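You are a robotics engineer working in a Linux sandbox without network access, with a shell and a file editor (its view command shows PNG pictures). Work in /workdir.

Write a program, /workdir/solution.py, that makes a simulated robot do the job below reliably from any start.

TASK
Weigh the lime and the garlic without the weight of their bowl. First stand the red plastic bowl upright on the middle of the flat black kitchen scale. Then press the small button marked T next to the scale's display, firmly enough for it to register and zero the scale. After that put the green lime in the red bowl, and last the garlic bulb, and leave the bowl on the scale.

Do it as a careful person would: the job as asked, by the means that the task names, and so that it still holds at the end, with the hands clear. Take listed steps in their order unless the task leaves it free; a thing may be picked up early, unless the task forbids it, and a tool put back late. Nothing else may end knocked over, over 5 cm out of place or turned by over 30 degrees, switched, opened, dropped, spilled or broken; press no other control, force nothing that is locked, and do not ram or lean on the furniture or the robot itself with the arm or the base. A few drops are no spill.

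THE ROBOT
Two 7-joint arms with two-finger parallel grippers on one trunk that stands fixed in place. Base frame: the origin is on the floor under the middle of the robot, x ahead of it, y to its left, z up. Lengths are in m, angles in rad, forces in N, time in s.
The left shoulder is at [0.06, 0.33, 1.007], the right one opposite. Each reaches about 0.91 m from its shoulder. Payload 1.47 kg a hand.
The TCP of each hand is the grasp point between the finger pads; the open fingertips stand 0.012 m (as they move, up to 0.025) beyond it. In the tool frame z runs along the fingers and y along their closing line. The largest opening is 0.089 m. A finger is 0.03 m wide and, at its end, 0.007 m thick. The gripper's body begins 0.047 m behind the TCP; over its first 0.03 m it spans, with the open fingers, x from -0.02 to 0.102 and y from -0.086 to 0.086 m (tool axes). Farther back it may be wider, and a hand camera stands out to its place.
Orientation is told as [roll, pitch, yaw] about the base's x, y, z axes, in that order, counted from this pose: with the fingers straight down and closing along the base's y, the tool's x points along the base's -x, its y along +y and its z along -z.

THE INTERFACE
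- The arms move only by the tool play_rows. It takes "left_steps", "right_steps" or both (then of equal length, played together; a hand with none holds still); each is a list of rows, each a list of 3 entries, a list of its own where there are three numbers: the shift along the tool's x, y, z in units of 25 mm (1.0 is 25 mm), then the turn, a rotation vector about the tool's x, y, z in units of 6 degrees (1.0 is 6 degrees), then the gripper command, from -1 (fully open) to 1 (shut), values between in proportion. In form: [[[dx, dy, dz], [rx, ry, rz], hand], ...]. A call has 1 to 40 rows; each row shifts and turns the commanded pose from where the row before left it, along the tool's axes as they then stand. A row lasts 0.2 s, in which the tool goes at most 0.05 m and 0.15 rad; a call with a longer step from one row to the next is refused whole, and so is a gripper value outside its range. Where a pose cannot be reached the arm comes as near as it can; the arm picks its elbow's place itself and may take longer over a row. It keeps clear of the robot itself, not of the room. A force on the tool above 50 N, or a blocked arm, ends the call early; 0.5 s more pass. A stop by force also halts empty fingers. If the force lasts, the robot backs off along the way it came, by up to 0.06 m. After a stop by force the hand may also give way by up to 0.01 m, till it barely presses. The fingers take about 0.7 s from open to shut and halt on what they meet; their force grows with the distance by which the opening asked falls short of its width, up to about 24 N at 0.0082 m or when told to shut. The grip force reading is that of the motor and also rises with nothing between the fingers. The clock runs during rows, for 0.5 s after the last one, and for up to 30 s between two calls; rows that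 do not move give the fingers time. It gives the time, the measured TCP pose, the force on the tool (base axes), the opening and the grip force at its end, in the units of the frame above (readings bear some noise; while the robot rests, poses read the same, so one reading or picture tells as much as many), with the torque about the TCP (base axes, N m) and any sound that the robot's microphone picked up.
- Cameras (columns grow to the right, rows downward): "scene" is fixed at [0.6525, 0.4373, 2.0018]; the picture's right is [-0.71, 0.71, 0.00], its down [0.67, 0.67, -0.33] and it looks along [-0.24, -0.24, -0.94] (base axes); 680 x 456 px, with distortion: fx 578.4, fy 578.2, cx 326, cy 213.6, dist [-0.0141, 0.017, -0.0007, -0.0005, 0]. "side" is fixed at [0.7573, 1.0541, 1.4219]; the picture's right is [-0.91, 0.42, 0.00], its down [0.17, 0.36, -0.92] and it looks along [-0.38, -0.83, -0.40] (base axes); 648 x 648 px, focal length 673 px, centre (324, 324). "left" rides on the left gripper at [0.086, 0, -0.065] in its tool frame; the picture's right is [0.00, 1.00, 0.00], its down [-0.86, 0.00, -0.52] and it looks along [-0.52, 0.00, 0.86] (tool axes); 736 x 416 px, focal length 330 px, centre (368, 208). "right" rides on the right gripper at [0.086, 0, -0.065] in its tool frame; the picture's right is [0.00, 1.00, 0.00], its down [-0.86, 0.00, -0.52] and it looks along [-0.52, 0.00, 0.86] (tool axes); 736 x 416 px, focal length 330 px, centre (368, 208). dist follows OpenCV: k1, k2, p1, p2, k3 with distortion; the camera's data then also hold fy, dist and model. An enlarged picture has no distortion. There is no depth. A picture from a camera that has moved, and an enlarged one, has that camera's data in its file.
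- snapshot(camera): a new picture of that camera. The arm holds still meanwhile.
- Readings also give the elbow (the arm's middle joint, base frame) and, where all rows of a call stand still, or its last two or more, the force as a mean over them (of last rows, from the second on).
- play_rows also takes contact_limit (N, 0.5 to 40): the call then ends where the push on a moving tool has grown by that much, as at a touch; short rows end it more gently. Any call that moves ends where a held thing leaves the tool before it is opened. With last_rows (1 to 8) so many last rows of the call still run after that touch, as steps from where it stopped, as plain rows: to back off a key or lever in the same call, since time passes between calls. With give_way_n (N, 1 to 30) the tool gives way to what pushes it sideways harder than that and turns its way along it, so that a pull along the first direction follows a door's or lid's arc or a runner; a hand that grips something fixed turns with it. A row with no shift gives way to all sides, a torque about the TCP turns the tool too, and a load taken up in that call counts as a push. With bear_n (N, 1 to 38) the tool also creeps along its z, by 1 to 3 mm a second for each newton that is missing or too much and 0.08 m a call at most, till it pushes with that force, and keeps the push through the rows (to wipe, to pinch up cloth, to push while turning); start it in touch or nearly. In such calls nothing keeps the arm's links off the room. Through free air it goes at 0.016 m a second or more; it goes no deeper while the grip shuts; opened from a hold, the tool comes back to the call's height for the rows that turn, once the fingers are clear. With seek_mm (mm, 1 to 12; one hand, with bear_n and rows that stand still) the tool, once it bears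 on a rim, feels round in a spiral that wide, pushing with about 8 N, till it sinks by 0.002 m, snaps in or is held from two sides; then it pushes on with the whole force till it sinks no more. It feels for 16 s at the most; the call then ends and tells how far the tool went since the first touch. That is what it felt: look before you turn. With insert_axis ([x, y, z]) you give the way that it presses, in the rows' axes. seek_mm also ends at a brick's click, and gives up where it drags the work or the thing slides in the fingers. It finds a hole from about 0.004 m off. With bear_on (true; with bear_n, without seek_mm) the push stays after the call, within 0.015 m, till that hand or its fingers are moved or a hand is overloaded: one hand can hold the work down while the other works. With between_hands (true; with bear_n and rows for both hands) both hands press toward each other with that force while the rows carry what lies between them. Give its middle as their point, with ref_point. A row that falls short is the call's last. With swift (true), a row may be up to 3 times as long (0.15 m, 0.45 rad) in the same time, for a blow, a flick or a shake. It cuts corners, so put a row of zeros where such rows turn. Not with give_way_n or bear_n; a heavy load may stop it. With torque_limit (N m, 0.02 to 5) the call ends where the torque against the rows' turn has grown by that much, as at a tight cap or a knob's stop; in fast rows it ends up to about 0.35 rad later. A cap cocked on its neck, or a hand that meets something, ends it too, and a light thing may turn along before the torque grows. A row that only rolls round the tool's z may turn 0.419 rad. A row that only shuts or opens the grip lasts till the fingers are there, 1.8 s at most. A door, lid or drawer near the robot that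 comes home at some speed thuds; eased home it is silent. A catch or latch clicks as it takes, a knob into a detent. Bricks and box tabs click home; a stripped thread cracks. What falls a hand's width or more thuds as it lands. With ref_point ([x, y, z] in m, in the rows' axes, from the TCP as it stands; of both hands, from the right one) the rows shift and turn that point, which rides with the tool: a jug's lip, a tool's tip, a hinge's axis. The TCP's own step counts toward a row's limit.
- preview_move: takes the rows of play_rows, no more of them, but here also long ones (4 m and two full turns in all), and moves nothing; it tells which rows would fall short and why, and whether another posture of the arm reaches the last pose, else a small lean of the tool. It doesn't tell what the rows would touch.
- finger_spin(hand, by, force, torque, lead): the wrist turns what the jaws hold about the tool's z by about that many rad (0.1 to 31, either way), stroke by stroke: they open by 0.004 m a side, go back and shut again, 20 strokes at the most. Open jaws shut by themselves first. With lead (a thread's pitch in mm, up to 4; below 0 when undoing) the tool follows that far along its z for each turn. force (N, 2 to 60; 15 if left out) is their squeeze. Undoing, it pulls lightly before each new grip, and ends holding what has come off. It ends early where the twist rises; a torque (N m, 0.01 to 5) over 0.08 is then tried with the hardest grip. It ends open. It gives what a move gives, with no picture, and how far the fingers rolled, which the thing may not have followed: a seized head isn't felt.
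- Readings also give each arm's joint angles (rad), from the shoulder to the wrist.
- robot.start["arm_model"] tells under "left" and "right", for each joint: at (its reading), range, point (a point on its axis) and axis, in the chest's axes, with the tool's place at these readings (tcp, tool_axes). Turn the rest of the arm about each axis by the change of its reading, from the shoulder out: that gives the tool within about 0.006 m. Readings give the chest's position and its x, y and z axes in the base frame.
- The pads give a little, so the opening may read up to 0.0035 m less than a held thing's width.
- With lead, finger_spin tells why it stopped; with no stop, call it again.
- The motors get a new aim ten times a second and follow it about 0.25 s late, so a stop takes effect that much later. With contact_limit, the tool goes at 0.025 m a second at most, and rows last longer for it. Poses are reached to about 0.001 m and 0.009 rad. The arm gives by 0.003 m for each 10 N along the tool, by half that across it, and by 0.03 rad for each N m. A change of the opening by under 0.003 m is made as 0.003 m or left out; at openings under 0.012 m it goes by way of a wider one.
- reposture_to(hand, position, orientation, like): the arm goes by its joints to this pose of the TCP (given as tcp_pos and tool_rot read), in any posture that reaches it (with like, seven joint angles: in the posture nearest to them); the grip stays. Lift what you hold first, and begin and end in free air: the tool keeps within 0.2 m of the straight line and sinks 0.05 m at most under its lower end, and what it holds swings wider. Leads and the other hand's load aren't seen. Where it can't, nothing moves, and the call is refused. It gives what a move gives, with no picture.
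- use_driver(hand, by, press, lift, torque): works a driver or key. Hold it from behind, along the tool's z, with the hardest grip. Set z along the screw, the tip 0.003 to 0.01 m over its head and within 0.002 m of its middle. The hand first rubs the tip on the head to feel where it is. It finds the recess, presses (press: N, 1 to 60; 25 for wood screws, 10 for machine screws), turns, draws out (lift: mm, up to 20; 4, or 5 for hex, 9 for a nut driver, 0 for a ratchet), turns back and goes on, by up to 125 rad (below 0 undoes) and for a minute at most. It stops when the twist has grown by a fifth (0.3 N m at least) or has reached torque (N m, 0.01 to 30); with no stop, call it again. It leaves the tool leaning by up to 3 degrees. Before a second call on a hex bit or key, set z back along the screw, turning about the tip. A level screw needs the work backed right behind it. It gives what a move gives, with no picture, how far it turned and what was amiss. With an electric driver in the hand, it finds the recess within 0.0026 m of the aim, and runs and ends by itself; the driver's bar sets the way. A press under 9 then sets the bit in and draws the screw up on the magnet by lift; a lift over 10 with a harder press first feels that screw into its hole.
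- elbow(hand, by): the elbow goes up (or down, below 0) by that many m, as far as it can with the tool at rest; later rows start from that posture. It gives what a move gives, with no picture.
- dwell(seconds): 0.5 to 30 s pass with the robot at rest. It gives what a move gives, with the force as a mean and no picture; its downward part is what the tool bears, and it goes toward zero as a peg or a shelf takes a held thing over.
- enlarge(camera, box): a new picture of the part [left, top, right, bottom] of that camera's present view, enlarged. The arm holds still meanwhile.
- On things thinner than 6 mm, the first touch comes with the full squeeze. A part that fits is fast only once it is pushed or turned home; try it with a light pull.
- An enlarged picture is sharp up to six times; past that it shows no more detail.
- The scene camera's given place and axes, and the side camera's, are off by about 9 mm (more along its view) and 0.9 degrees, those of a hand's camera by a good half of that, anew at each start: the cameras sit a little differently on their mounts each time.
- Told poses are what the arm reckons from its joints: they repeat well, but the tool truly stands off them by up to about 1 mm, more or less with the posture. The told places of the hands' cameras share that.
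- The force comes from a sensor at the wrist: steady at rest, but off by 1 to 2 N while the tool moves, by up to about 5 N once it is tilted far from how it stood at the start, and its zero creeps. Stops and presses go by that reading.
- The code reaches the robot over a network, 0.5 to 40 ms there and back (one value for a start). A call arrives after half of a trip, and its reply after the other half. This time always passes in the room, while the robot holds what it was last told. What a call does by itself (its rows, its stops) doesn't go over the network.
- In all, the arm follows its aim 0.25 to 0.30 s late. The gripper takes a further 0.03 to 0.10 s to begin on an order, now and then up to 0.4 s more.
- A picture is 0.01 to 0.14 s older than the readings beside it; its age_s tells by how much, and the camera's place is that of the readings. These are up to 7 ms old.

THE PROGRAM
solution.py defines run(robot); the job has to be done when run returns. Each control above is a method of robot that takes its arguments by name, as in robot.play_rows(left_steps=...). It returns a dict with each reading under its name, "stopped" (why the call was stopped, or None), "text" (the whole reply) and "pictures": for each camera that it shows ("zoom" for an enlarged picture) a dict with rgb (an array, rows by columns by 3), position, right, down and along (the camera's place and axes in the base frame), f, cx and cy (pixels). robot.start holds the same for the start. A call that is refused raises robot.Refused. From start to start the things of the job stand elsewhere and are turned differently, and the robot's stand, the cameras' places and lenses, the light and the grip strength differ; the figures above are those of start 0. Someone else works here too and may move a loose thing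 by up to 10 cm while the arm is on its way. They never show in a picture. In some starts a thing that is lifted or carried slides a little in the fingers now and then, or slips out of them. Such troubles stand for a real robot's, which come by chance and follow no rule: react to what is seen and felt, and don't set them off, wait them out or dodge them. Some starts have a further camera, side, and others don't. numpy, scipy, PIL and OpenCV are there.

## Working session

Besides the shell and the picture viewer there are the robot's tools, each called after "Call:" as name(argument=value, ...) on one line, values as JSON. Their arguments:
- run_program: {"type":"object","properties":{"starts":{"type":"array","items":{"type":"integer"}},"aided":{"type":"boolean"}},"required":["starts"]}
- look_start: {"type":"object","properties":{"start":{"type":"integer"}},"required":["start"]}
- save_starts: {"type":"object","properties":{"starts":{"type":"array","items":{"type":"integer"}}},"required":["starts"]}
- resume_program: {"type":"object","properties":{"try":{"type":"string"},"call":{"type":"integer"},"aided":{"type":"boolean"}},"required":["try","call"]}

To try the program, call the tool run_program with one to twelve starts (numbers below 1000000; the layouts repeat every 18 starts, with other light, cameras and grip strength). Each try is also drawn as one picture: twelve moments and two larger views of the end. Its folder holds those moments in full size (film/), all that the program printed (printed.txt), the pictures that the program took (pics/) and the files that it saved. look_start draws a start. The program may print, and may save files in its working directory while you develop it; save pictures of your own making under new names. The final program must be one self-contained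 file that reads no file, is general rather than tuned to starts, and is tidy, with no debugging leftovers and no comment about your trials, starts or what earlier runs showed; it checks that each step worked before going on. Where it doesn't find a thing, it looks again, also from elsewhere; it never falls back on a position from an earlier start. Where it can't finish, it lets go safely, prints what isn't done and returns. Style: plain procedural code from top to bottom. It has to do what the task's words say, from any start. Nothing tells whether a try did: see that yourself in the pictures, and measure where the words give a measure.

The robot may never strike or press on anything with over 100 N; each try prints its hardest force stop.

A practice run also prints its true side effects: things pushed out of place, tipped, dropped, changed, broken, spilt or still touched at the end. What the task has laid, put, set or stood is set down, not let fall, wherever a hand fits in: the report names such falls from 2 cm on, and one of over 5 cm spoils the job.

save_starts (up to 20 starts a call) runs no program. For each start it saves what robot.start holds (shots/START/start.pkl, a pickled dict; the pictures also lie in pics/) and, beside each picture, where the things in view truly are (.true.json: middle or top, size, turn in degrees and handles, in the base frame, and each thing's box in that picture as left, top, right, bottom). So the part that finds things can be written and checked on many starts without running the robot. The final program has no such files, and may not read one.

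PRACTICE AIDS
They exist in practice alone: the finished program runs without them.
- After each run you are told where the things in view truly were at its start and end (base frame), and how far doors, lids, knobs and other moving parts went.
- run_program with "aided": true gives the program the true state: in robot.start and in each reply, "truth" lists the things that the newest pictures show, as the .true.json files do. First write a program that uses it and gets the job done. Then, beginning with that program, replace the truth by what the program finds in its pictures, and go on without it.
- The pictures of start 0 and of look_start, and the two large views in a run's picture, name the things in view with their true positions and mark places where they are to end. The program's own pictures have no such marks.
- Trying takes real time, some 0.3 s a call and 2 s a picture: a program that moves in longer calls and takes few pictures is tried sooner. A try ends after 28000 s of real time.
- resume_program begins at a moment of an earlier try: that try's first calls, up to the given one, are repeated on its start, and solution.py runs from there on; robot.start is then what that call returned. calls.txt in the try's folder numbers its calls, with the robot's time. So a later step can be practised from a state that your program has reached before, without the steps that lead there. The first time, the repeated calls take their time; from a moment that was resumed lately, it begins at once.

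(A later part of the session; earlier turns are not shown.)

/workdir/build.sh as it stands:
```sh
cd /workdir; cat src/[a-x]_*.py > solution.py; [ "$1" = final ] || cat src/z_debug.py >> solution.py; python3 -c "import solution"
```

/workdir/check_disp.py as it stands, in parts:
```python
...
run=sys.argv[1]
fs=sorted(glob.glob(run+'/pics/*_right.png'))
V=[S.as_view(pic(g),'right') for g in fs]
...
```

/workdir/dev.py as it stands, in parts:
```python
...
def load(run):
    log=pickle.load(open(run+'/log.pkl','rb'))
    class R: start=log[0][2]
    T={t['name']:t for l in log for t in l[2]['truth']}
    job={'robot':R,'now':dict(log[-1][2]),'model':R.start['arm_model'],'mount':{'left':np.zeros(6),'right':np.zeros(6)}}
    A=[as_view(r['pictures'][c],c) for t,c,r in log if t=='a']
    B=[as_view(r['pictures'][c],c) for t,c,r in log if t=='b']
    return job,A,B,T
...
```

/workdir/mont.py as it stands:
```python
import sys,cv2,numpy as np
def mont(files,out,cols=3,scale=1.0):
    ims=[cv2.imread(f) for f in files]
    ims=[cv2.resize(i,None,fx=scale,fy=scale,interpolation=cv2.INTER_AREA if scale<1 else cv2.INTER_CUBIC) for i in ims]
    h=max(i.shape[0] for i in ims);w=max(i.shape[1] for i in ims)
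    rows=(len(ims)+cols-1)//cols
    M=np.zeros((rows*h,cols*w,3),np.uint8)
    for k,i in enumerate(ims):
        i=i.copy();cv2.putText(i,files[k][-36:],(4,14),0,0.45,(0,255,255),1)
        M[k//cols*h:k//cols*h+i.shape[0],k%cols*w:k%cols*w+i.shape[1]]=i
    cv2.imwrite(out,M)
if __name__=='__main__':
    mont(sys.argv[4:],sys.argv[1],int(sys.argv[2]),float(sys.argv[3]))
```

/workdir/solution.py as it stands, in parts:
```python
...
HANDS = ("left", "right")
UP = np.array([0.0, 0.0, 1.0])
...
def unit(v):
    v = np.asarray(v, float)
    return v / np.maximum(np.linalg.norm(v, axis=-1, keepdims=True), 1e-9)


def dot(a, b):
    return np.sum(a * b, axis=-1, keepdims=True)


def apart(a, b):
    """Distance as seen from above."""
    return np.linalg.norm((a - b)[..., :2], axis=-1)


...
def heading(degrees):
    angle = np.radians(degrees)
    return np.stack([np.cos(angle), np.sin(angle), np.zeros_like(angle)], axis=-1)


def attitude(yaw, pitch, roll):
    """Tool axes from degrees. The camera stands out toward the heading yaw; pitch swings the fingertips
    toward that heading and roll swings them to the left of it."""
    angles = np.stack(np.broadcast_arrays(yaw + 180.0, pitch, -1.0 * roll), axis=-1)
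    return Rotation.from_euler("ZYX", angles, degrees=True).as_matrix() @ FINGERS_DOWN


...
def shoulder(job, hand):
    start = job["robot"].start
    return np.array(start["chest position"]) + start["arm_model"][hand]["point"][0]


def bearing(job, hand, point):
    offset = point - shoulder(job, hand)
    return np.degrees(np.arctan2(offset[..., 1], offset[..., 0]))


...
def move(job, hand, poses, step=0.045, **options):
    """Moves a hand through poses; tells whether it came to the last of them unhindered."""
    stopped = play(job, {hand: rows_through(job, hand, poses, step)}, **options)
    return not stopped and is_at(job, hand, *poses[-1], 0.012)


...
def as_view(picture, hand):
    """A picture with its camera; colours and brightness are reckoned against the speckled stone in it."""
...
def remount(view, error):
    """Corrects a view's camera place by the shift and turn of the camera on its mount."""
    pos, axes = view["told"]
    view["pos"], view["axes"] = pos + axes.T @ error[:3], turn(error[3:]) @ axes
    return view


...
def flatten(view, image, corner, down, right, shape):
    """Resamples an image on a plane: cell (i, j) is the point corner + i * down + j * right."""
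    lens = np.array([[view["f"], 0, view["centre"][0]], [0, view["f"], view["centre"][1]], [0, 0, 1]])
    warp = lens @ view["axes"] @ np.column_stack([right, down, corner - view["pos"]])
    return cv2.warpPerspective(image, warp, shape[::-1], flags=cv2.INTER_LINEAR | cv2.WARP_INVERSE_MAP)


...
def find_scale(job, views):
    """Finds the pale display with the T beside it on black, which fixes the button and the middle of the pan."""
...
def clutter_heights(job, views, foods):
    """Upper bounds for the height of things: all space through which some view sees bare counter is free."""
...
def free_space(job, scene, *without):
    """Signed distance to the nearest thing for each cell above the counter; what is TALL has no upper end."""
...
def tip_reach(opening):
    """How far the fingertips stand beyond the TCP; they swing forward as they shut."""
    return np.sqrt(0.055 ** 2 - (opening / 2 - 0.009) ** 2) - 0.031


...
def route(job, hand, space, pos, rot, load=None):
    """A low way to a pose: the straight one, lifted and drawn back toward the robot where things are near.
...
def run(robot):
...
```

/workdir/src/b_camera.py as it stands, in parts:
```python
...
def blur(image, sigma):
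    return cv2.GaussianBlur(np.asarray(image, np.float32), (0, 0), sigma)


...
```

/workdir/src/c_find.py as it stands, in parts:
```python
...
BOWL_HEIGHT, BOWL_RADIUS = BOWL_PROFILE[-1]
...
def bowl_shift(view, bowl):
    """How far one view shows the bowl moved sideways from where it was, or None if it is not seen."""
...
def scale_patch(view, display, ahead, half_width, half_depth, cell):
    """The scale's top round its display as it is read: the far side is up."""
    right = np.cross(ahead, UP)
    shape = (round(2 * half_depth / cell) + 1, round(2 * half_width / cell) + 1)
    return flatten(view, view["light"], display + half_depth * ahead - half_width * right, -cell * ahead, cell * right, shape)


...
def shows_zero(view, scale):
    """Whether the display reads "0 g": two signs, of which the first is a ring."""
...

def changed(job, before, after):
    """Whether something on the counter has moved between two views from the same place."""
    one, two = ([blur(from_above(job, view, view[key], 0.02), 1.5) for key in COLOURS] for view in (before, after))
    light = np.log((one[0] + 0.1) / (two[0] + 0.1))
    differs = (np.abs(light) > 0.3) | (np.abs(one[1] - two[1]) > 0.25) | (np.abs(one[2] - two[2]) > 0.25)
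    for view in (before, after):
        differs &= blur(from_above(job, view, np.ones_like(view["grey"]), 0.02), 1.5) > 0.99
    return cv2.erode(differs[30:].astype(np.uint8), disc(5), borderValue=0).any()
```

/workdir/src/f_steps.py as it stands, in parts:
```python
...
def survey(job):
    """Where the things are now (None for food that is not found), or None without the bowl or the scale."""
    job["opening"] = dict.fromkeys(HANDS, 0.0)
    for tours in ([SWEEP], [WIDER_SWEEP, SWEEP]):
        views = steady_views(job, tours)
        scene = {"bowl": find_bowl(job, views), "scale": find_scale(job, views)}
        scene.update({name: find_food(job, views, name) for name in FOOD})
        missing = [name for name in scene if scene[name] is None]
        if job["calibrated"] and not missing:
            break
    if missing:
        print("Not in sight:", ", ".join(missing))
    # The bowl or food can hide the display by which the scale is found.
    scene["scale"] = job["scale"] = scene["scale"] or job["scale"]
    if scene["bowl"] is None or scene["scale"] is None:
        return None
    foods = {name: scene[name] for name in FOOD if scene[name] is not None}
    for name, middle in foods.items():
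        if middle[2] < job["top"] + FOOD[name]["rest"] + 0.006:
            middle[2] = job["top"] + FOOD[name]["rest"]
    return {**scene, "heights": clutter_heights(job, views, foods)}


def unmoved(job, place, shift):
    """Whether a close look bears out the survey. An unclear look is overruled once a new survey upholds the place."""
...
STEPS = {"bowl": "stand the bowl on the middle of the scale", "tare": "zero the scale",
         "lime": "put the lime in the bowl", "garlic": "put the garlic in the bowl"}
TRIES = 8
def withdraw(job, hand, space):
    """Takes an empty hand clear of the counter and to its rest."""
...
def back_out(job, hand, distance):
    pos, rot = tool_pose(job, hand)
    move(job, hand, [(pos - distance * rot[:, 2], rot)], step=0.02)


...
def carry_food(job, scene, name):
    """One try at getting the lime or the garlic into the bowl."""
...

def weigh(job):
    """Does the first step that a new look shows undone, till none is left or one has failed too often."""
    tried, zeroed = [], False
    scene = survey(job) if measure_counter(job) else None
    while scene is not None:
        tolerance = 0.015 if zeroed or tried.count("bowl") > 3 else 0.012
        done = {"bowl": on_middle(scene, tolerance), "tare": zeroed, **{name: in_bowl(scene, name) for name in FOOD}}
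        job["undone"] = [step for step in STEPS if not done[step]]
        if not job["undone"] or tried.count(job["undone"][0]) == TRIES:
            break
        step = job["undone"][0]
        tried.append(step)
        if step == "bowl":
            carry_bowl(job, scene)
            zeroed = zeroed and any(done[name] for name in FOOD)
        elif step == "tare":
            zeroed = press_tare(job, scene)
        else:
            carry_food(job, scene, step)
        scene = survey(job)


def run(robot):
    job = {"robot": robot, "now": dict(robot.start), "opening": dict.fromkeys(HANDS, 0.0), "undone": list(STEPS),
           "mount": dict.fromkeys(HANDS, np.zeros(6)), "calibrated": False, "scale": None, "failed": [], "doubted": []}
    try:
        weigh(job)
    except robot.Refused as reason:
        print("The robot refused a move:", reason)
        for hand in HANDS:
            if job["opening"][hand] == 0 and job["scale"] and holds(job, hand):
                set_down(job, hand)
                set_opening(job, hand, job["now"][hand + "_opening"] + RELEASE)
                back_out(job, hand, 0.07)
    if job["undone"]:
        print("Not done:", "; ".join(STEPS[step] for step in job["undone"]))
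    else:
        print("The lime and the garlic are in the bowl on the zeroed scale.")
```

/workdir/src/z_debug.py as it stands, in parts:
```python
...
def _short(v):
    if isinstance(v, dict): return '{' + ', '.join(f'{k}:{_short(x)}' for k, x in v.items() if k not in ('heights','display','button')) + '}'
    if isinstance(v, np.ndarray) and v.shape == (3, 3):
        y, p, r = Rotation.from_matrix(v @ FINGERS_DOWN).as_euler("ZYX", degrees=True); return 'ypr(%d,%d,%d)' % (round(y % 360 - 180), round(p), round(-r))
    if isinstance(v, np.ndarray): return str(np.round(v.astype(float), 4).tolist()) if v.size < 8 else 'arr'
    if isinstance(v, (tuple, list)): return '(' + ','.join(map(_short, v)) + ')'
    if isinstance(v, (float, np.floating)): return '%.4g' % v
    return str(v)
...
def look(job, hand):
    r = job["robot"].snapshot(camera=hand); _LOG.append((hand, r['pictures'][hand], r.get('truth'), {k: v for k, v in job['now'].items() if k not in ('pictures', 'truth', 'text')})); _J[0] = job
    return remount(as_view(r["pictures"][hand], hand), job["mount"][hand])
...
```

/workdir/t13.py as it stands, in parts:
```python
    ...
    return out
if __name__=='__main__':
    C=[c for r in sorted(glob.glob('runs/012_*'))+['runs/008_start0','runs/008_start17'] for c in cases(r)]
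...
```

View /workdir/m.png

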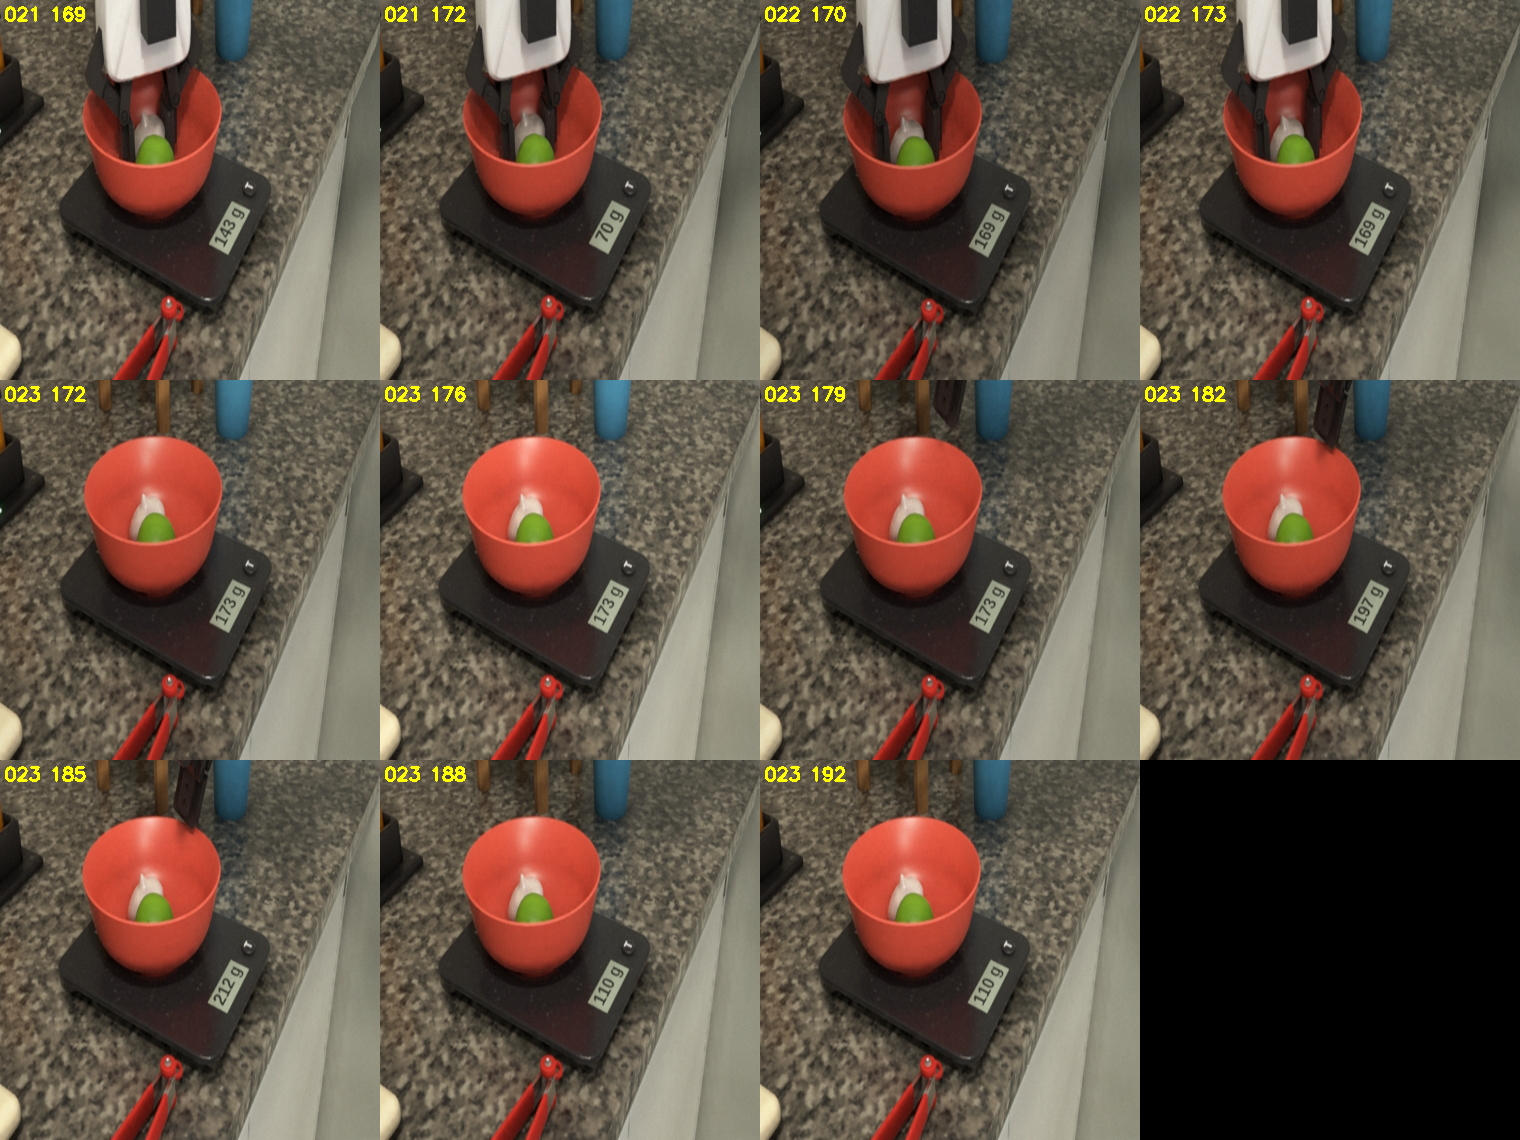

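```bash
cd /workdir && cat > check_all.py <<'EOF'
import glob,json,sys,numpy as np,cv2,os
from multiprocessing import Pool
import solution as S
cv2.setNumThreads(1)
def pic(f):
    d=json.load(open(f[:-4]+'.json'));d['rgb']=cv2.imread(f)[...,::-1].copy();return d
want=S.attitude(-5,48,0)@np.array([-0.52,0,0.86])
def one(run):
    tiles=[]
    for g in sorted(glob.glob(run+'/pics/*_right.png')):
        d=json.load(open(g[:-4]+'.json'))
        if np.dot(S.unit(d['along']),S.unit(want))<0.998 or abs(d['position'][1]+0.16)>0.03: continue
        p=pic(g);v=S.as_view(p,'right')
        sc=None
        for top in (d['position'][2]-0.3375,0.9):
            sc=sc or S.find_scale({'top':top,'edge':d['position'][0]},[v])
        if sc is None: tiles.append(np.full((32,76,3),90,np.uint8));continue
        r=np.cross(sc['ahead'],S.UP)
        tiles.append(S.flatten(v,p['rgb'][...,::-1].copy(),sc['display']+0.016*sc['ahead']-0.038*r,-0.001*sc['ahead'],0.001*r,(32,76)))
    if len(tiles)<3: return None
    row=np.zeros((32,120+76*10,3),np.uint8);cv2.putText(row,run[5:8]+' '+run[14:],(2,22),0,.6,(0,255,255),1)
    t=np.hstack(tiles[:10]);row[:,120:120+t.shape[1]]=t
    return row
if __name__=='__main__':
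    runs=sorted(sum([glob.glob(a) for a in sys.argv[1:]],[]))
    rows=[r for r in Pool(4).map(one,runs) if r is not None]
    print(len(rows))
    if len(rows)%2: rows.append(rows[0]*0)
    h=len(rows)//2
    cv2.imwrite('m.png',np.hstack([np.vstack(rows[:h]),np.vstack(rows[h:])]))
EOF
python3 check_all.py 'runs/0*'
```

```text
66
```

View /workdir/m.png

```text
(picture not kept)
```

```bash
cd /workdir; cmp solution.py solution_final_v1.py; python3 - <<'EOF'
import glob,json,numpy as np,cv2
import solution as S
from mont import mont
want=S.attitude(-5,48,0)@np.array([-0.52,0,0.86])
def st(run):
    out=[]
    for g in sorted(glob.glob(run+'/pics/*_right.png')):
        d=json.load(open(g[:-4]+'.json'))
        if np.dot(S.unit(d['along']),S.unit(want))>=0.998 and abs(d['position'][1]+0.16)<=0.03: out.append(g)
    return out
fs=[st('runs/007_start0')[6],st('runs/009_start102')[1],st('runs/009_start103')[1],st('runs/015_start3016')[4],'runs/015_start3016/film/09_207s.png',st('runs/015_start3016')[5]]
print(fs);mont(fs,'m.png',3,0.8)
EOF
fc-list 2>/dev/null | grep -i -E "liberation|arial|arimo" | head -3; grep -n "shows_zero\|weight" src/*.py; grep -v snapshot runs/007_start0/calls.txt | tail -60 | tr '\n' ';'
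```

```text
['runs/007_start0/pics/234_right.png', 'runs/009_start102/pics/082_right.png', 'runs/009_start103/pics/082_right.png', 'runs/015_start3016/pics/168_right.png', 'runs/015_start3016/film/09_207s.png', 'runs/015_start3016/pics/203_right.png']
src/c_find.py:11:FOOD = {"lime": {"radius": 0.0235, "rest": 0.021, "weight": 0.7},
src/c_find.py:12:        "garlic": {"radius": 0.022, "rest": 0.017, "weight": 0.4}}
src/c_find.py:192:def shows_zero(view, scale):
src/f_steps.py:253:        zero = pressed and shows_zero(view, seen or scale)
src/f_steps.py:285:    if borne(job, hand) - plan["empty"] > FOOD[name]["weight"] + 0.75:
src/z_debug.py:21:for _n in 'survey plan_bowl_grip plan_food_grip bowl_shift food_shift borne shows_zero calibrate carry_bowl carry_food press_tare'.split():
160 216.7 s play_rows;163 219.5 s play_rows;166 222.3 s play_rows;169 224.9 s play_rows;172 226.4 s reposture_to;173 228.7 s reposture_to;176 235.1 s play_rows;178 238.1 s play_rows;179 244.1 s play_rows;180 245.4 s play_rows;181 248.4 s play_rows;183 250.8 s play_rows;184 251.9 s play_rows;185 252.9 s play_rows;186 254.3 s play_rows;187 256.0 s play_rows;188 257.8 s play_rows;189 259.9 s reposture_to;190 261.7 s reposture_to;193 264.3 s play_rows;196 266.4 s play_rows;199 268.6 s play_rows;202 271.2 s play_rows;205 272.7 s reposture_to;206 274.9 s reposture_to;209 281.7 s play_rows;211 284.7 s play_rows;212 286.2 s play_rows;213 287.1 s play_rows;214 290.7 s play_rows;216 293.7 s play_rows;217 295.4 s play_rows;218 296.9 s play_rows;219 299.0 s play_rows;220 301.6 s play_rows;221 302.4 s reposture_to;222 304.2 s reposture_to;225 307.6 s play_rows;228 309.8 s play_rows;231 312.6 s play_rows;234 316.1 s play_rows;237 317.7 s reposture_to;238 320.1 s reposture_to;241 325.7 s play_rows;243 328.7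 s play_rows;244 330.2 s play_rows;245 331.8 s play_rows;246 334.9 s play_rows;248 339.4 s play_rows;249 340.8 s play_rows;250 342.5 s play_rows;251 344.5 s play_rows;252 345.4 s reposture_to;253 347.2 s reposture_to;256 350.0 s play_rows;259 352.8 s play_rows;262 354.8 s play_rows;265 357.5 s play_rows;268 359.8 s reposture_to;269 362.1 s reposture_to;
```

View /workdir/m.png

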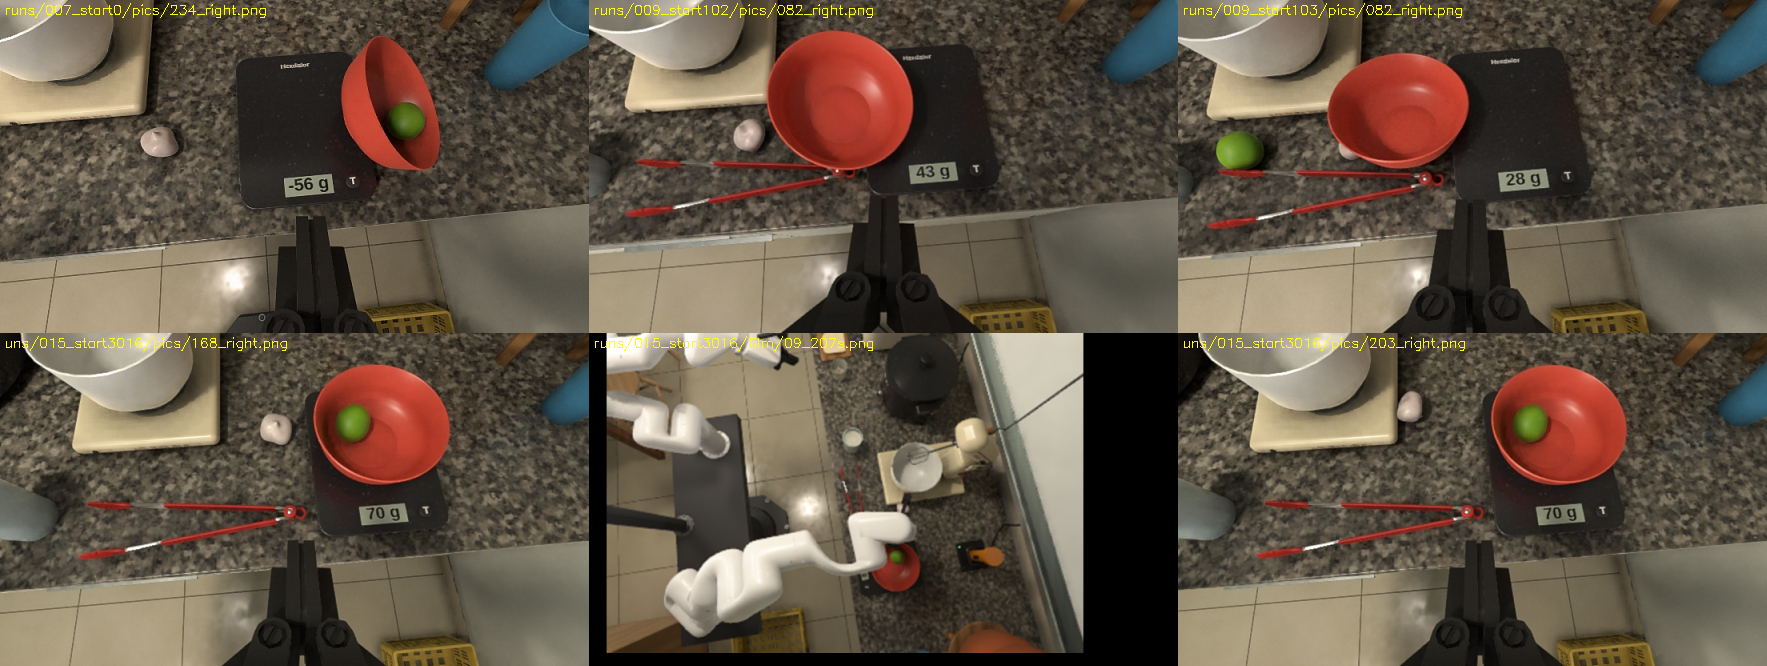

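View /workdir/m.png

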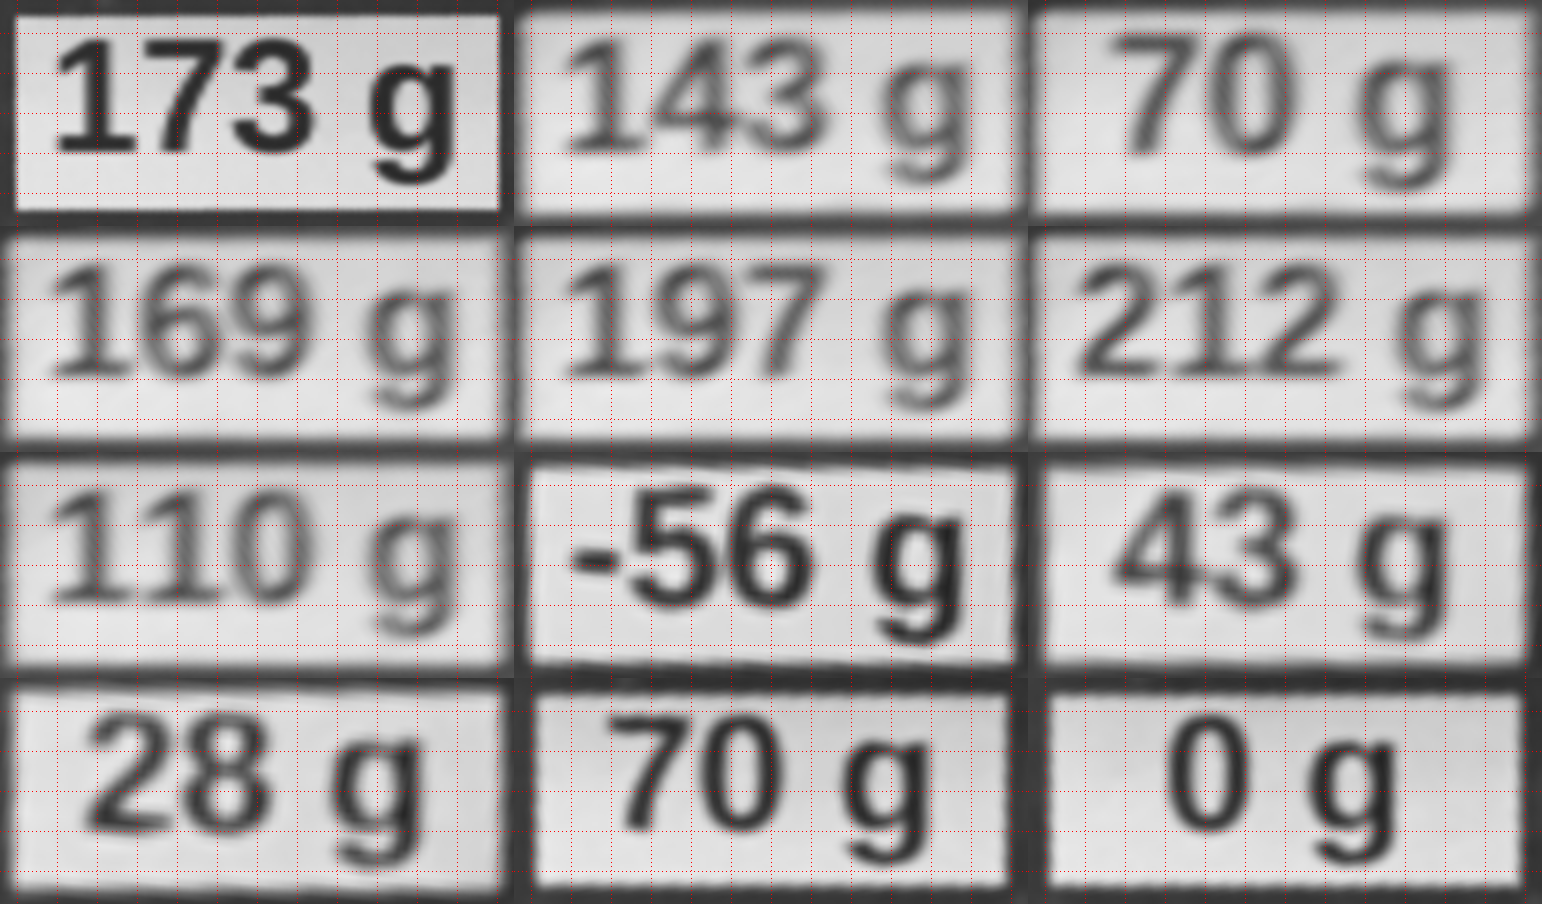

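```bash
cd /workdir && python3 - <<'EOF'
import re
s=open('src/c_find.py').read()
a=s.index('def shows_zero');b=s.index('def changed')
s=s[:a]+'''def lettering(grams):
    """How the display shows that weight, with two cells to each dot of the signs."""
    dots = np.array([[dot == "#" for dot in row + " "] for row in SIGNS])
    text = [dots[:, 7 * int(digit):7 * int(digit) + 7] for digit in str(grams)] + [dots[:, 70:]]
    margin = 7 * (3 - len(str(grams))) + 2
    return blur(1 - np.pad(np.kron(np.hstack(text), np.ones((2, 2))), ((1, 1), (margin, margin))), 1)


def read_display(views, scale):
    """The grams on the display, or None if no view shows them legibly."""
    patches = [scale_patch(view, scale["display"], scale["ahead"], 0.032, 0.013, SIGN_DOT / 2) for view in views]
    patches = [patch for patch in patches if patch.min() > 0]
    fits = np.array([[cv2.matchTemplate(patch, pattern, cv2.TM_CCOEFF_NORMED).max() for patch in patches]
                     for pattern in map(lettering, range(1000))])
    legible = fits.max(axis=0) > 0.8
    return int(fits[:, legible].sum(axis=1).argmax()) if legible.any() else None


'''+s[b:]
s=s.replace('''FOOD = {"lime": {"radius": 0.0235, "rest": 0.021, "weight": 0.7},
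        "garlic": {"radius": 0.022, "rest": 0.017, "weight": 0.4}}''','''SIGN_DOT = 0.0016
SIGNS = (".####. ..##.. .####. .####. ...##. ###### .####. ###### .####. .####. ..........",
         "##..## ####.. ##..## ##..## ..###. ##.... ##..## ....## ##..## ##..## ..........",
         "##..## ..##.. ....## ....## ..###. ##.... ##.... ...##. ##..## ##..## .....#####",
         "##..## ..##.. ....## ....## .#.##. #####. #####. ...##. ##..## ##..## ....##..##",
         "##..## ..##.. ...##. ..###. .#.##. ##..## ##..## ..##.. .####. ##..## ....##..##",
         "##..## ..##.. ..##.. ....## #..##. ....## ##..## ..##.. ##..## .##### ....##..##",
         "##..## ..##.. .##... ....## ###### ....## ##..## ..##.. ##..## ....## ....##..##",
         "##..## ..##.. ##.... ##..## ...##. ##..## ##..## .##... ##..## ##..## ....##..##",
         ".####. ###### ###### .####. ...##. .####. .####. .##... .####. .####. .....#####")
FOOD = {"lime": {"radius": 0.0235, "rest": 0.021, "grams": 70},
        "garlic": {"radius": 0.022, "rest": 0.017, "grams": 40}}''')
open('src/c_find.py','w').write(s)
EOF
cat > t15.py <<'EOF'
from dev import *
P=np.load('glyphs.npy')
for t,true in zip(P,(173,143,70,169,197,212,110,-56,43,28,70,0)):
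    p=cv2.resize(t,None,fx=.25/.8,fy=.25/.8,interpolation=cv2.INTER_AREA).astype(np.float32)
    f=np.array([cv2.matchTemplate(p,lettering(g),cv2.TM_CCOEFF_NORMED).max() for g in range(1000)]);o=np.argsort(-f)[:3]
    print(true,o,f[o])
EOF
python3 t15.py; ls runs/*/log.pkl | wc -l
```

```text
173 [173 178 179] [0.8711 0.8412 0.8189]
143 [143 148 149] [0.8838 0.8456 0.8347]
70 [70 78 79] [0.8205 0.7975 0.7961]
169 [169 189 168] [0.8674 0.8499 0.8492]
197 [197 187 107] [0.8785 0.8595 0.8496]
212 [212 213 242] [0.8599 0.7995 0.7992]
110 [110 116 118] [0.892  0.8778 0.8766]
-56 [56 50 58] [0.8043 0.777  0.7765]
43 [43 48 42] [0.9069 0.8523 0.8428]
28 [28 26 20] [0.8197 0.805  0.8047]
70 [70 78 76] [0.9078 0.8835 0.8788]
0 [0 8 6] [0.9136 0.8894 0.885 ]
59
```

```bash
cd /workdir; cmp solution.py solution_final_v1.py; cat > t16.py <<'EOF'
from dev import *
import re
from multiprocessing import Pool
cv2.setNumThreads(1)
def one(run):
    L,job,start=pickle.load(open(run+'/log.pkl','rb'))
    tr=open(run+'/trace.txt').read();out=[]
    def V(a,b): return [remount(as_view(p,h),job['mount'][h]) for h,p,T,n in L[a:b]]
    def slim(vs,sc): return [scale_patch(v,sc['display'],sc['ahead'],0.036,0.016,0.0002) for v in vs]
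    for m in re.finditer(r'(survey|shows_zero) \[pics (\d+):(\d+)\] -> (\w*)',tr):
        b=int(m.group(3));vs=V(b-10,b) if m.group(1)=='survey' else V(b-1,b)
        sc=find_scale(job,vs)
        if sc is None: continue
        t=time.time();g=read_display(vs,sc);out.append((run,m.group(1),m.group(4),g,time.time()-t,slim(vs,sc)))
        if m.group(1)!='survey':
            vs=V(b-2,b-1);sc=find_scale(job,vs)
            if sc: out.append((run,'before','',read_display(vs,sc),0,slim(vs,sc)))
    return out
runs=[r[:-8] for r in sorted(glob.glob('runs/*/log.pkl')) if int(r[5:8])>=7 and int(r[5:8])!=11]
R=Pool(4).map(one,runs)
for o in R:
    if o: print(o[0][0][5:],[x[3] for x in o if x[1]=='survey'],[(x[2],x[3]) for x in o if x[1]!='survey'],'%.1fs'%max(x[4] for x in o))
pickle.dump(R,open('cache/disp.pkl','wb'))
EOF
python3 t16.py
```

```text
007_start0 [0, 0, 70, 0, 0, 0, 56, 70, 110] [('True', 0), ('', 70)] 4.0s
007_start10 [0, 70, 0, 70, 110] [('True', 0), ('', 70)] 3.0s
007_start13 [0, 70, 0, 70, 110] [('True', 0), ('', 70)] 3.5s
007_start3 [0, 70, 0, 70, 110] [('True', 0), ('', 70)] 2.9s
007_start4 [0, 70, 0, 70, 110] [('True', 0), ('', 70)] 3.0s
007_start5 [0, 70, 0, 70, 110] [('True', 0), ('', 70)] 3.9s
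007_start6 [0, 70, 0, 70, 110] [('True', 0), ('', 70)] 3.4s
007_start7 [0, 70, 0, 70, 110] [('True', 0), ('', 70)] 3.3s
008_start0 [0, 0, 70, 0, 70, 110] [('True', 0), ('', 70)] 3.7s
008_start11 [0, 70, 0, 70, 110] [('True', 0), ('', 70)] 3.4s
008_start12 [0, 70, 0, 70, 110] [('True', 0), ('', 70)] 3.4s
008_start14 [0, 70, 0, 70, 110] [('True', 0), ('', 70)] 3.7s
008_start15 [0, 70, 0, 70, 110] [('True', 0), ('', 70)] 3.5s
008_start16 [0, 70, 0, 70, 110] [('True', 0), ('', 70)] 4.1s
008_start17 [0, 0, 0, 70, 0, 70, 110] [('True', 0), ('', 70)] 3.8s
008_start8 [0, 70, 0, 70, 110] [('True', 0), ('', 70)] 3.6s
008_start9 [0, 70, 0, 70, 110] [('True', 0), ('', 70)] 3.4s
009_start100 [0, 0, 70, 0, 0, 70, 110] [('True', 0), ('', 70)] 3.1s
009_start101 [0, 0, 0, 0, 70, 0, 0, 70, 110] [('True', 0), ('', 70)] 3.5s
009_start102 [0, 43, 70, 0, 0, 70, 70, 110] [('True', 0), ('', 70)] 4.0s
009_start103 [0, 28, 70, 0, 0, 70, 110] [('True', 0), ('', 70)] 4.0s
009_start104 [0, 0, 70, 0, 70, 70, 110, 110, 110, 110, 110, 110, 110, 110, 110] [('True', 0), ('', 70)] 4.3s
009_start105 [0, 0, 0, 70, 0, 0, 0, 70, 110] [('True', 0), ('', 70)] 3.9s
010_start198 [0, 70, 0, 70, 110] [('True', 0), ('', 70)] 3.8s
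010_start199 [0, 70, 0, 70, 110] [('True', 0), ('', 70)] 3.9s
010_start200 [0, 70, 0, 70, 110] [('True', 0), ('', 70)] 4.1s
010_start201 [0, 70, 0, 70, 110] [('True', 0), ('', 70)] 3.4s
010_start202 [0, 70, 0, 70, 110] [('True', 0), ('', 70)] 3.0s
010_start203 [0, 70, 0, 70, 110] [('True', 0), ('', 70)] 4.0s
010_start204 [0, 70, 0, 70, 110] [('True', 0), ('', 70)] 4.0s
010_start205 [0, 70, 0, 70, 110] [('True', 0), ('', 70)] 4.2s
010_start206 [0, 70, 0, 70, 110] [('True', 0), ('', 70)] 3.8s
010_start207 [0, 70, 0, 70, 110] [('True', 0), ('', 70)] 3.7s
010_start208 [0, 70, 0, 70, 110] [('True', 0), ('', 70)] 3.1s
010_start209 [0, 70, 0, 70, 110] [('True', 0), ('', 70)] 3.5s
012_start204 [0, 70, 0, 70, 110] [('True', 0), ('', 70)] 3.9s
012_start205 [0, 70, 0, 70, 110] [('True', 0), ('', 70)] 4.4s
012_start206 [0, 70, 0, 70, 110] [('True', 0), ('', 70)] 3.9s
012_start208 [0, 70, 0, 0, 70, 110] [('True', 0), ('', 70)] 3.4s
012_start210 [0, 70, 0, 70, 110] [('True', 0), ('', 70)] 3.7s
012_start211 [0, 70, 0, 70, 70, 110] [('True', 0), ('', 70)] 3.9s
012_start212 [0, 70, 0, 70, 110] [('True', 0), ('', 70)] 3.7s
012_start213 [0, 70, 0, 70, 110] [('True', 0), ('', 70)] 3.7s
013_start208 [0, 70, 70, 0, 70, 110] [('True', 0), ('', 70)] 2.4s
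013_start211 [0, 0, 70, 70, 0, 70, 110] [('True', 0), ('', 70)] 2.7s
```

```bash
cd /workdir && cat > t17.py <<'EOF'
from dev import *
import json
from multiprocessing import Pool
cv2.setNumThreads(1)
PAT=[lettering(g) for g in range(1000)]
def pic(f):
    d=json.load(open(f[:-4]+'.json'));d['rgb']=cv2.imread(f)[...,::-1].copy();return d
def one(run):
    out=[]
    for g in sorted(glob.glob(run+'/pics/*_right.png')):
        d=json.load(open(g[:-4]+'.json'))
        if d['along'][2]>-0.9995 or not 1.12<d['position'][2]<1.16: continue
        v=as_view(pic(g),'right');sc=find_scale({'top':0.9,'edge':0.42},[v])
        if not sc: out.append((g,None,0,0));continue
        p=scale_patch(v,sc['display'],sc['ahead'],0.032,0.013,SIGN_DOT/2)
        f=np.array([cv2.matchTemplate(p,q,cv2.TM_CCOEFF_NORMED).max() for q in PAT]);o=np.argsort(-f)
        out.append((g,o[0],f[o[0]],f[o[0]]-f[o[1]]))
    return out
R=sum(Pool(4).map(one,sorted(glob.glob('runs/00[789]*')+glob.glob('runs/01[02345]*'))),[])
for g in set(r[1] for r in R):
    a=np.array([r[2:] for r in R if r[1]==g]);print(g,len(a),'min',a.min(0),'mean',a.mean(0),'sd',a.std(0))
EOF
python3 t17.py; sed -n 232,266p src/f_steps.py; grep -n "unmoved" src/f_steps.py
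```

```text
0 63 min [0.7832 0.0174] mean [0.8863 0.0269] sd [0.0361 0.0032]
None 2 min [0 0] mean [0. 0.] sd [0. 0.]
70 61 min [0.6531 0.0227] mean [0.8423 0.0258] sd [0.0594 0.002 ]
    """Presses T, harder each time, till the display reads zero; tells whether it does."""
    space, scale = free_space(job, scene), scene["scale"]
    hand = min(HANDS, key=lambda side: apart(shoulder(job, side), scale["button"]))
    over_button = UP * (0.003 + tip_reach(0.0))
    turns = np.arange(-135, 136, 15.0)
    rots = attitude(bearing(job, hand, scale["button"]) + turns, 0, 0)
    pos = scale["button"] + over_button
    upper = np.vstack([body_points(), [point for point in finger_points(0.0) if point[2] < -0.01]])
    score = 1000 * np.minimum(room(job, space, pos, rots, upper), 0.02) - strain(job, hand, pos, rots) - np.abs(turns) / 90
    rot = rots[score.argmax()]
    outward = bearing(job, hand, scale["display"])
    reading = (scale["display"] - 0.07 * heading(outward) + 0.12 * UP, attitude(outward, 32, 0))
    job["opening"][hand] = 0.0
    pressed = zero = False
    for force in (10, 20, 30, 38, None):
        move(job, hand, route(job, hand, space, *reading))
        view = look(job, hand)
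        seen = find_scale(job, [view])
        if not (unmoved(job, scale["button"], seen and seen["button"] - scale["button"])
                and unmoved(job, scene["bowl"]["foot"], bowl_shift(view, scene["bowl"]))):
            break
        zero = pressed and shows_zero(view, seen or scale)
        pos = (seen or scale)["button"] + over_button
        if zero or force is None or not move(job, hand, route(job, hand, space, pos + 0.06 * UP, rot)):
            break
        move(job, hand, [(pos + 0.008 * UP, rot)], contact_limit=4)
        if is_at(job, hand, pos, rot, 0.012):
            move(job, hand, [(pos - 0.006 * UP, rot)], step=0.002, contact_limit=3)
            play(job, {hand: [still_row(job, hand)] * 6}, bear_n=force)
            pressed = True
        back_out(job, hand, 0.07)
    withdraw(job, hand, space)
    return zero


102:def unmoved(job, place, shift):
220:    if unmoved(job, bowl["foot"], bowl_shift(look(job, hand), bowl)) and grasp(job, plan, (0.001, 0.014)):
250:        if not (unmoved(job, scale["button"], seen and seen["button"] - scale["button"])
251:                and unmoved(job, scene["bowl"]["foot"], bowl_shift(view, scene["bowl"]))):
272:    return unmoved(job, bowl["foot"], shift)
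308:    if unmoved(job, middle, food_shift(look(job, hand), name, middle)) and grasp(job, plan, (0.028, 0.058)):
```

```bash
cd /workdir && cat >> t17.py <<'EOF'
w=sorted(R,key=lambda r:r[2])[:6];print(w)
from mont import mont;mont([r[0] for r in w],'m.png',3,0.6)
EOF
python3 t17.py; sed "s|^        f=np.array(\[cv2.match|        p=p/cv2.morphologyEx(p,cv2.MORPH_CLOSE,disc(5))\n&|" t17.py | grep -v mont > t18.py; python3 t18.py
```

```text
0 63 min [0.7832 0.0174] mean [0.8863 0.0269] sd [0.0361 0.0032]
None 2 min [0 0] mean [0. 0.] sd [0. 0.]
70 61 min [0.6531 0.0227] mean [0.8423 0.0258] sd [0.0594 0.002 ]
[('runs/008_start11/pics/071_right.png', None, 0, 0), ('runs/008_start15/pics/093_right.png', None, 0, 0), ('runs/007_start3/pics/092_right.png', np.int64(70), np.float32(0.6531421), np.float32(0.031320512)), ('runs/010_start198/pics/071_right.png', np.int64(70), np.float32(0.6881955), np.float32(0.029420972)), ('runs/008_start16/pics/071_right.png', np.int64(70), np.float32(0.6981587), np.float32(0.029577494)), ('runs/012_start210/pics/071_right.png', np.int64(70), np.float32(0.7452239), np.float32(0.02802378))]
0 63 min [0.7857 0.0177] mean [0.8915 0.027 ] sd [0.0365 0.0031]
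None 2 min [0 0] mean [0. 0.] sd [0. 0.]
70 61 min [0.6525 0.0231] mean [0.8458 0.026 ] sd [0.0605 0.0019]
[('runs/008_start11/pics/071_right.png', None, 0, 0), ('runs/008_start15/pics/093_right.png', None, 0, 0), ('runs/007_start3/pics/092_right.png', np.int64(70), np.float32(0.6524913), np.float32(0.03142196)), ('runs/010_start198/pics/071_right.png', np.int64(70), np.float32(0.6906638), np.float32(0.028466225)), ('runs/008_start16/pics/071_right.png', np.int64(70), np.float32(0.7036252), np.float32(0.029452205)), ('runs/012_start210/pics/071_right.png', np.int64(70), np.float32(0.74689925), np.float32(0.028224051))]
```

View /workdir/m.png

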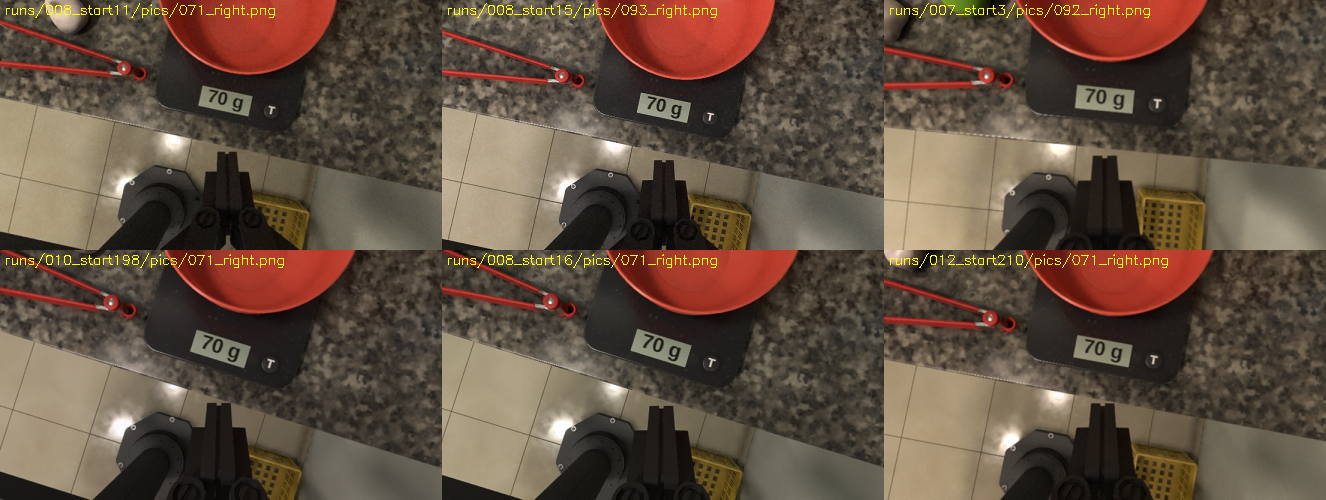

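```bash
cd /workdir && python3 - <<'EOF'
def sub(f,a,b):
    s=open(f).read();assert s.count(a)==1,(f,a,s.count(a));open(f,'w').write(s.replace(a,b))
sub('src/c_find.py','fits.max(axis=0) > 0.8','fits.max(axis=0) > 0.72')
sub('src/c_find.py','"""The grams on the display, or None if no view shows them legibly."""','"""The grams on the display, leaving out any minus, or None if no view shows them legibly."""')
F='src/f_steps.py'
sub(F,'shows_zero(view, seen or scale)','read_display([view], seen or scale) == 0')
sub(F,'FOOD[name]["weight"] + 0.75','FOOD[name]["grams"] / 100 + 0.75')
sub(F,'return {**scene, "heights": clutter_heights(job, views, foods)}','return {**scene, "views": views, "heights": clutter_heights(job, views, foods)}')
sub(F,'"garlic": "put the garlic in the bowl"}','"garlic": "put the garlic in the bowl", "weight": "read a steady weight"}')
sub(F,'''def weigh(job):''','''def touch_rim(job, scene):
    """Touches the bowl's rim lightly, so that a reading that has stuck settles anew."""
    space, bowl = free_space(job, scene), scene["bowl"]
    foot = np.r_[bowl["foot"][:2], scene["scale"]["pan"][2]]
    hand = min(HANDS, key=lambda side: apart(shoulder(job, side), foot))
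    outward = bearing(job, hand, foot)
    pos, rot = foot - BOWL_RADIUS * heading(outward) + (BOWL_HEIGHT + tip_reach(0.0)) * UP, attitude(outward, 0, 0)
    if (move(job, hand, route(job, hand, space, pos + 0.06 * UP, rot))
            and unmoved(job, bowl["foot"], bowl_shift(look(job, hand), bowl))):
        if move(job, hand, [(pos + 0.008 * UP, rot)], contact_limit=4):
            move(job, hand, [(pos - 0.002 * UP, rot)], step=0.001, contact_limit=3)
            move(job, hand, [(pos + 0.005 * UP, rot)], step=0.001)
        back_out(job, hand, 0.06)
    withdraw(job, hand, space)


def believable(readings):
    """Whether the last reading is about what such food weighs, or keeps coming back after touches on the bowl."""
    last, usual = readings[-1], sum(food["grams"] for food in FOOD.values())
    return last is not None and (abs(last - usual) <= 5 or readings[-3:] == [last] * 3)


def weigh(job):''')
sub(F,'''        job["undone"] = [step for step in STEPS if not done[step]]
''','''        if all(done.values()):
            job["readings"].append(read_display(scene["views"], scene["scale"]))
            done["weight"] = believable(job["readings"])
        job["undone"] = [step for step in STEPS if not done.get(step)]
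''')
sub(F,'''        else:
            carry_food(job, scene, step)
''','''        elif step in FOOD:
            carry_food(job, scene, step)
        elif job["readings"][-1] is not None:
            print("The scale shows an unlikely", job["readings"][-1], "g; touching the bowl to check it.")
            touch_rim(job, scene)
''')
sub(F,'''"calibrated": False, "scale": None, "failed": [], "doubted": []}''','''"calibrated": False, "scale": None,
           "failed": [], "doubted": [], "readings": []}''')
sub(F,'''print("The lime and the garlic are in the bowl on the zeroed scale.")''','''print("The lime and the garlic are in the bowl on the zeroed scale, which shows", job["readings"][-1], "g.")''')
sub('src/z_debug.py',"('heights','display','button')","('heights','display','button','views')")
sub('src/z_debug.py',"shows_zero","read_display touch_rim")
EOF
python3 t16.py | awk '{$NF="";$1=""; print}' | sort | uniq -c | sort -rn
cat > probe_tail3.py <<'EOF'

def press_tare(job, scene):
    return True
def measure_counter(job, _m=measure_counter):
    return _m(job)
EOF
sh build.sh && cat probe_tail3.py >> solution.py
```

```text
     32  [0, 70, 0, 70, 110] [('True', 0), ('', 70)] 
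      1  [0, 70, 70, 0, 70, 110] [('True', 0), ('', 70)] 
      1  [0, 70, 0, 70, 70, 110] [('True', 0), ('', 70)] 
      1  [0, 70, 0, 0, 70, 110] [('True', 0), ('', 70)] 
      1  [0, 43, 70, 0, 0, 70, 70, 110] [('True', 0), ('', 70)] 
      1  [0, 28, 70, 0, 0, 70, 110] [('True', 0), ('', 70)] 
      1  [0, 0, 70, 70, 0, 70, 110] [('True', 0), ('', 70)] 
      1  [0, 0, 70, 0, 70, 70, 110, 110, 110, 110, 110, 110, 110, 110, 110] [('True', 0), ('', 70)] 
      1  [0, 0, 70, 0, 70, 110] [('True', 0), ('', 70)] 
      1  [0, 0, 70, 0, 0, 70, 110] [('True', 0), ('', 70)] 
      1  [0, 0, 70, 0, 0, 0, 56, 70, 110] [('True', 0), ('', 70)] 
      1  [0, 0, 0, 70, 0, 70, 110] [('True', 0), ('', 70)] 
      1  [0, 0, 0, 70, 0, 0, 0, 70, 110] [('True', 0), ('', 70)] 
      1  [0, 0, 0, 0, 70, 0, 0, 70, 110] [('True', 0), ('', 70)] 
```

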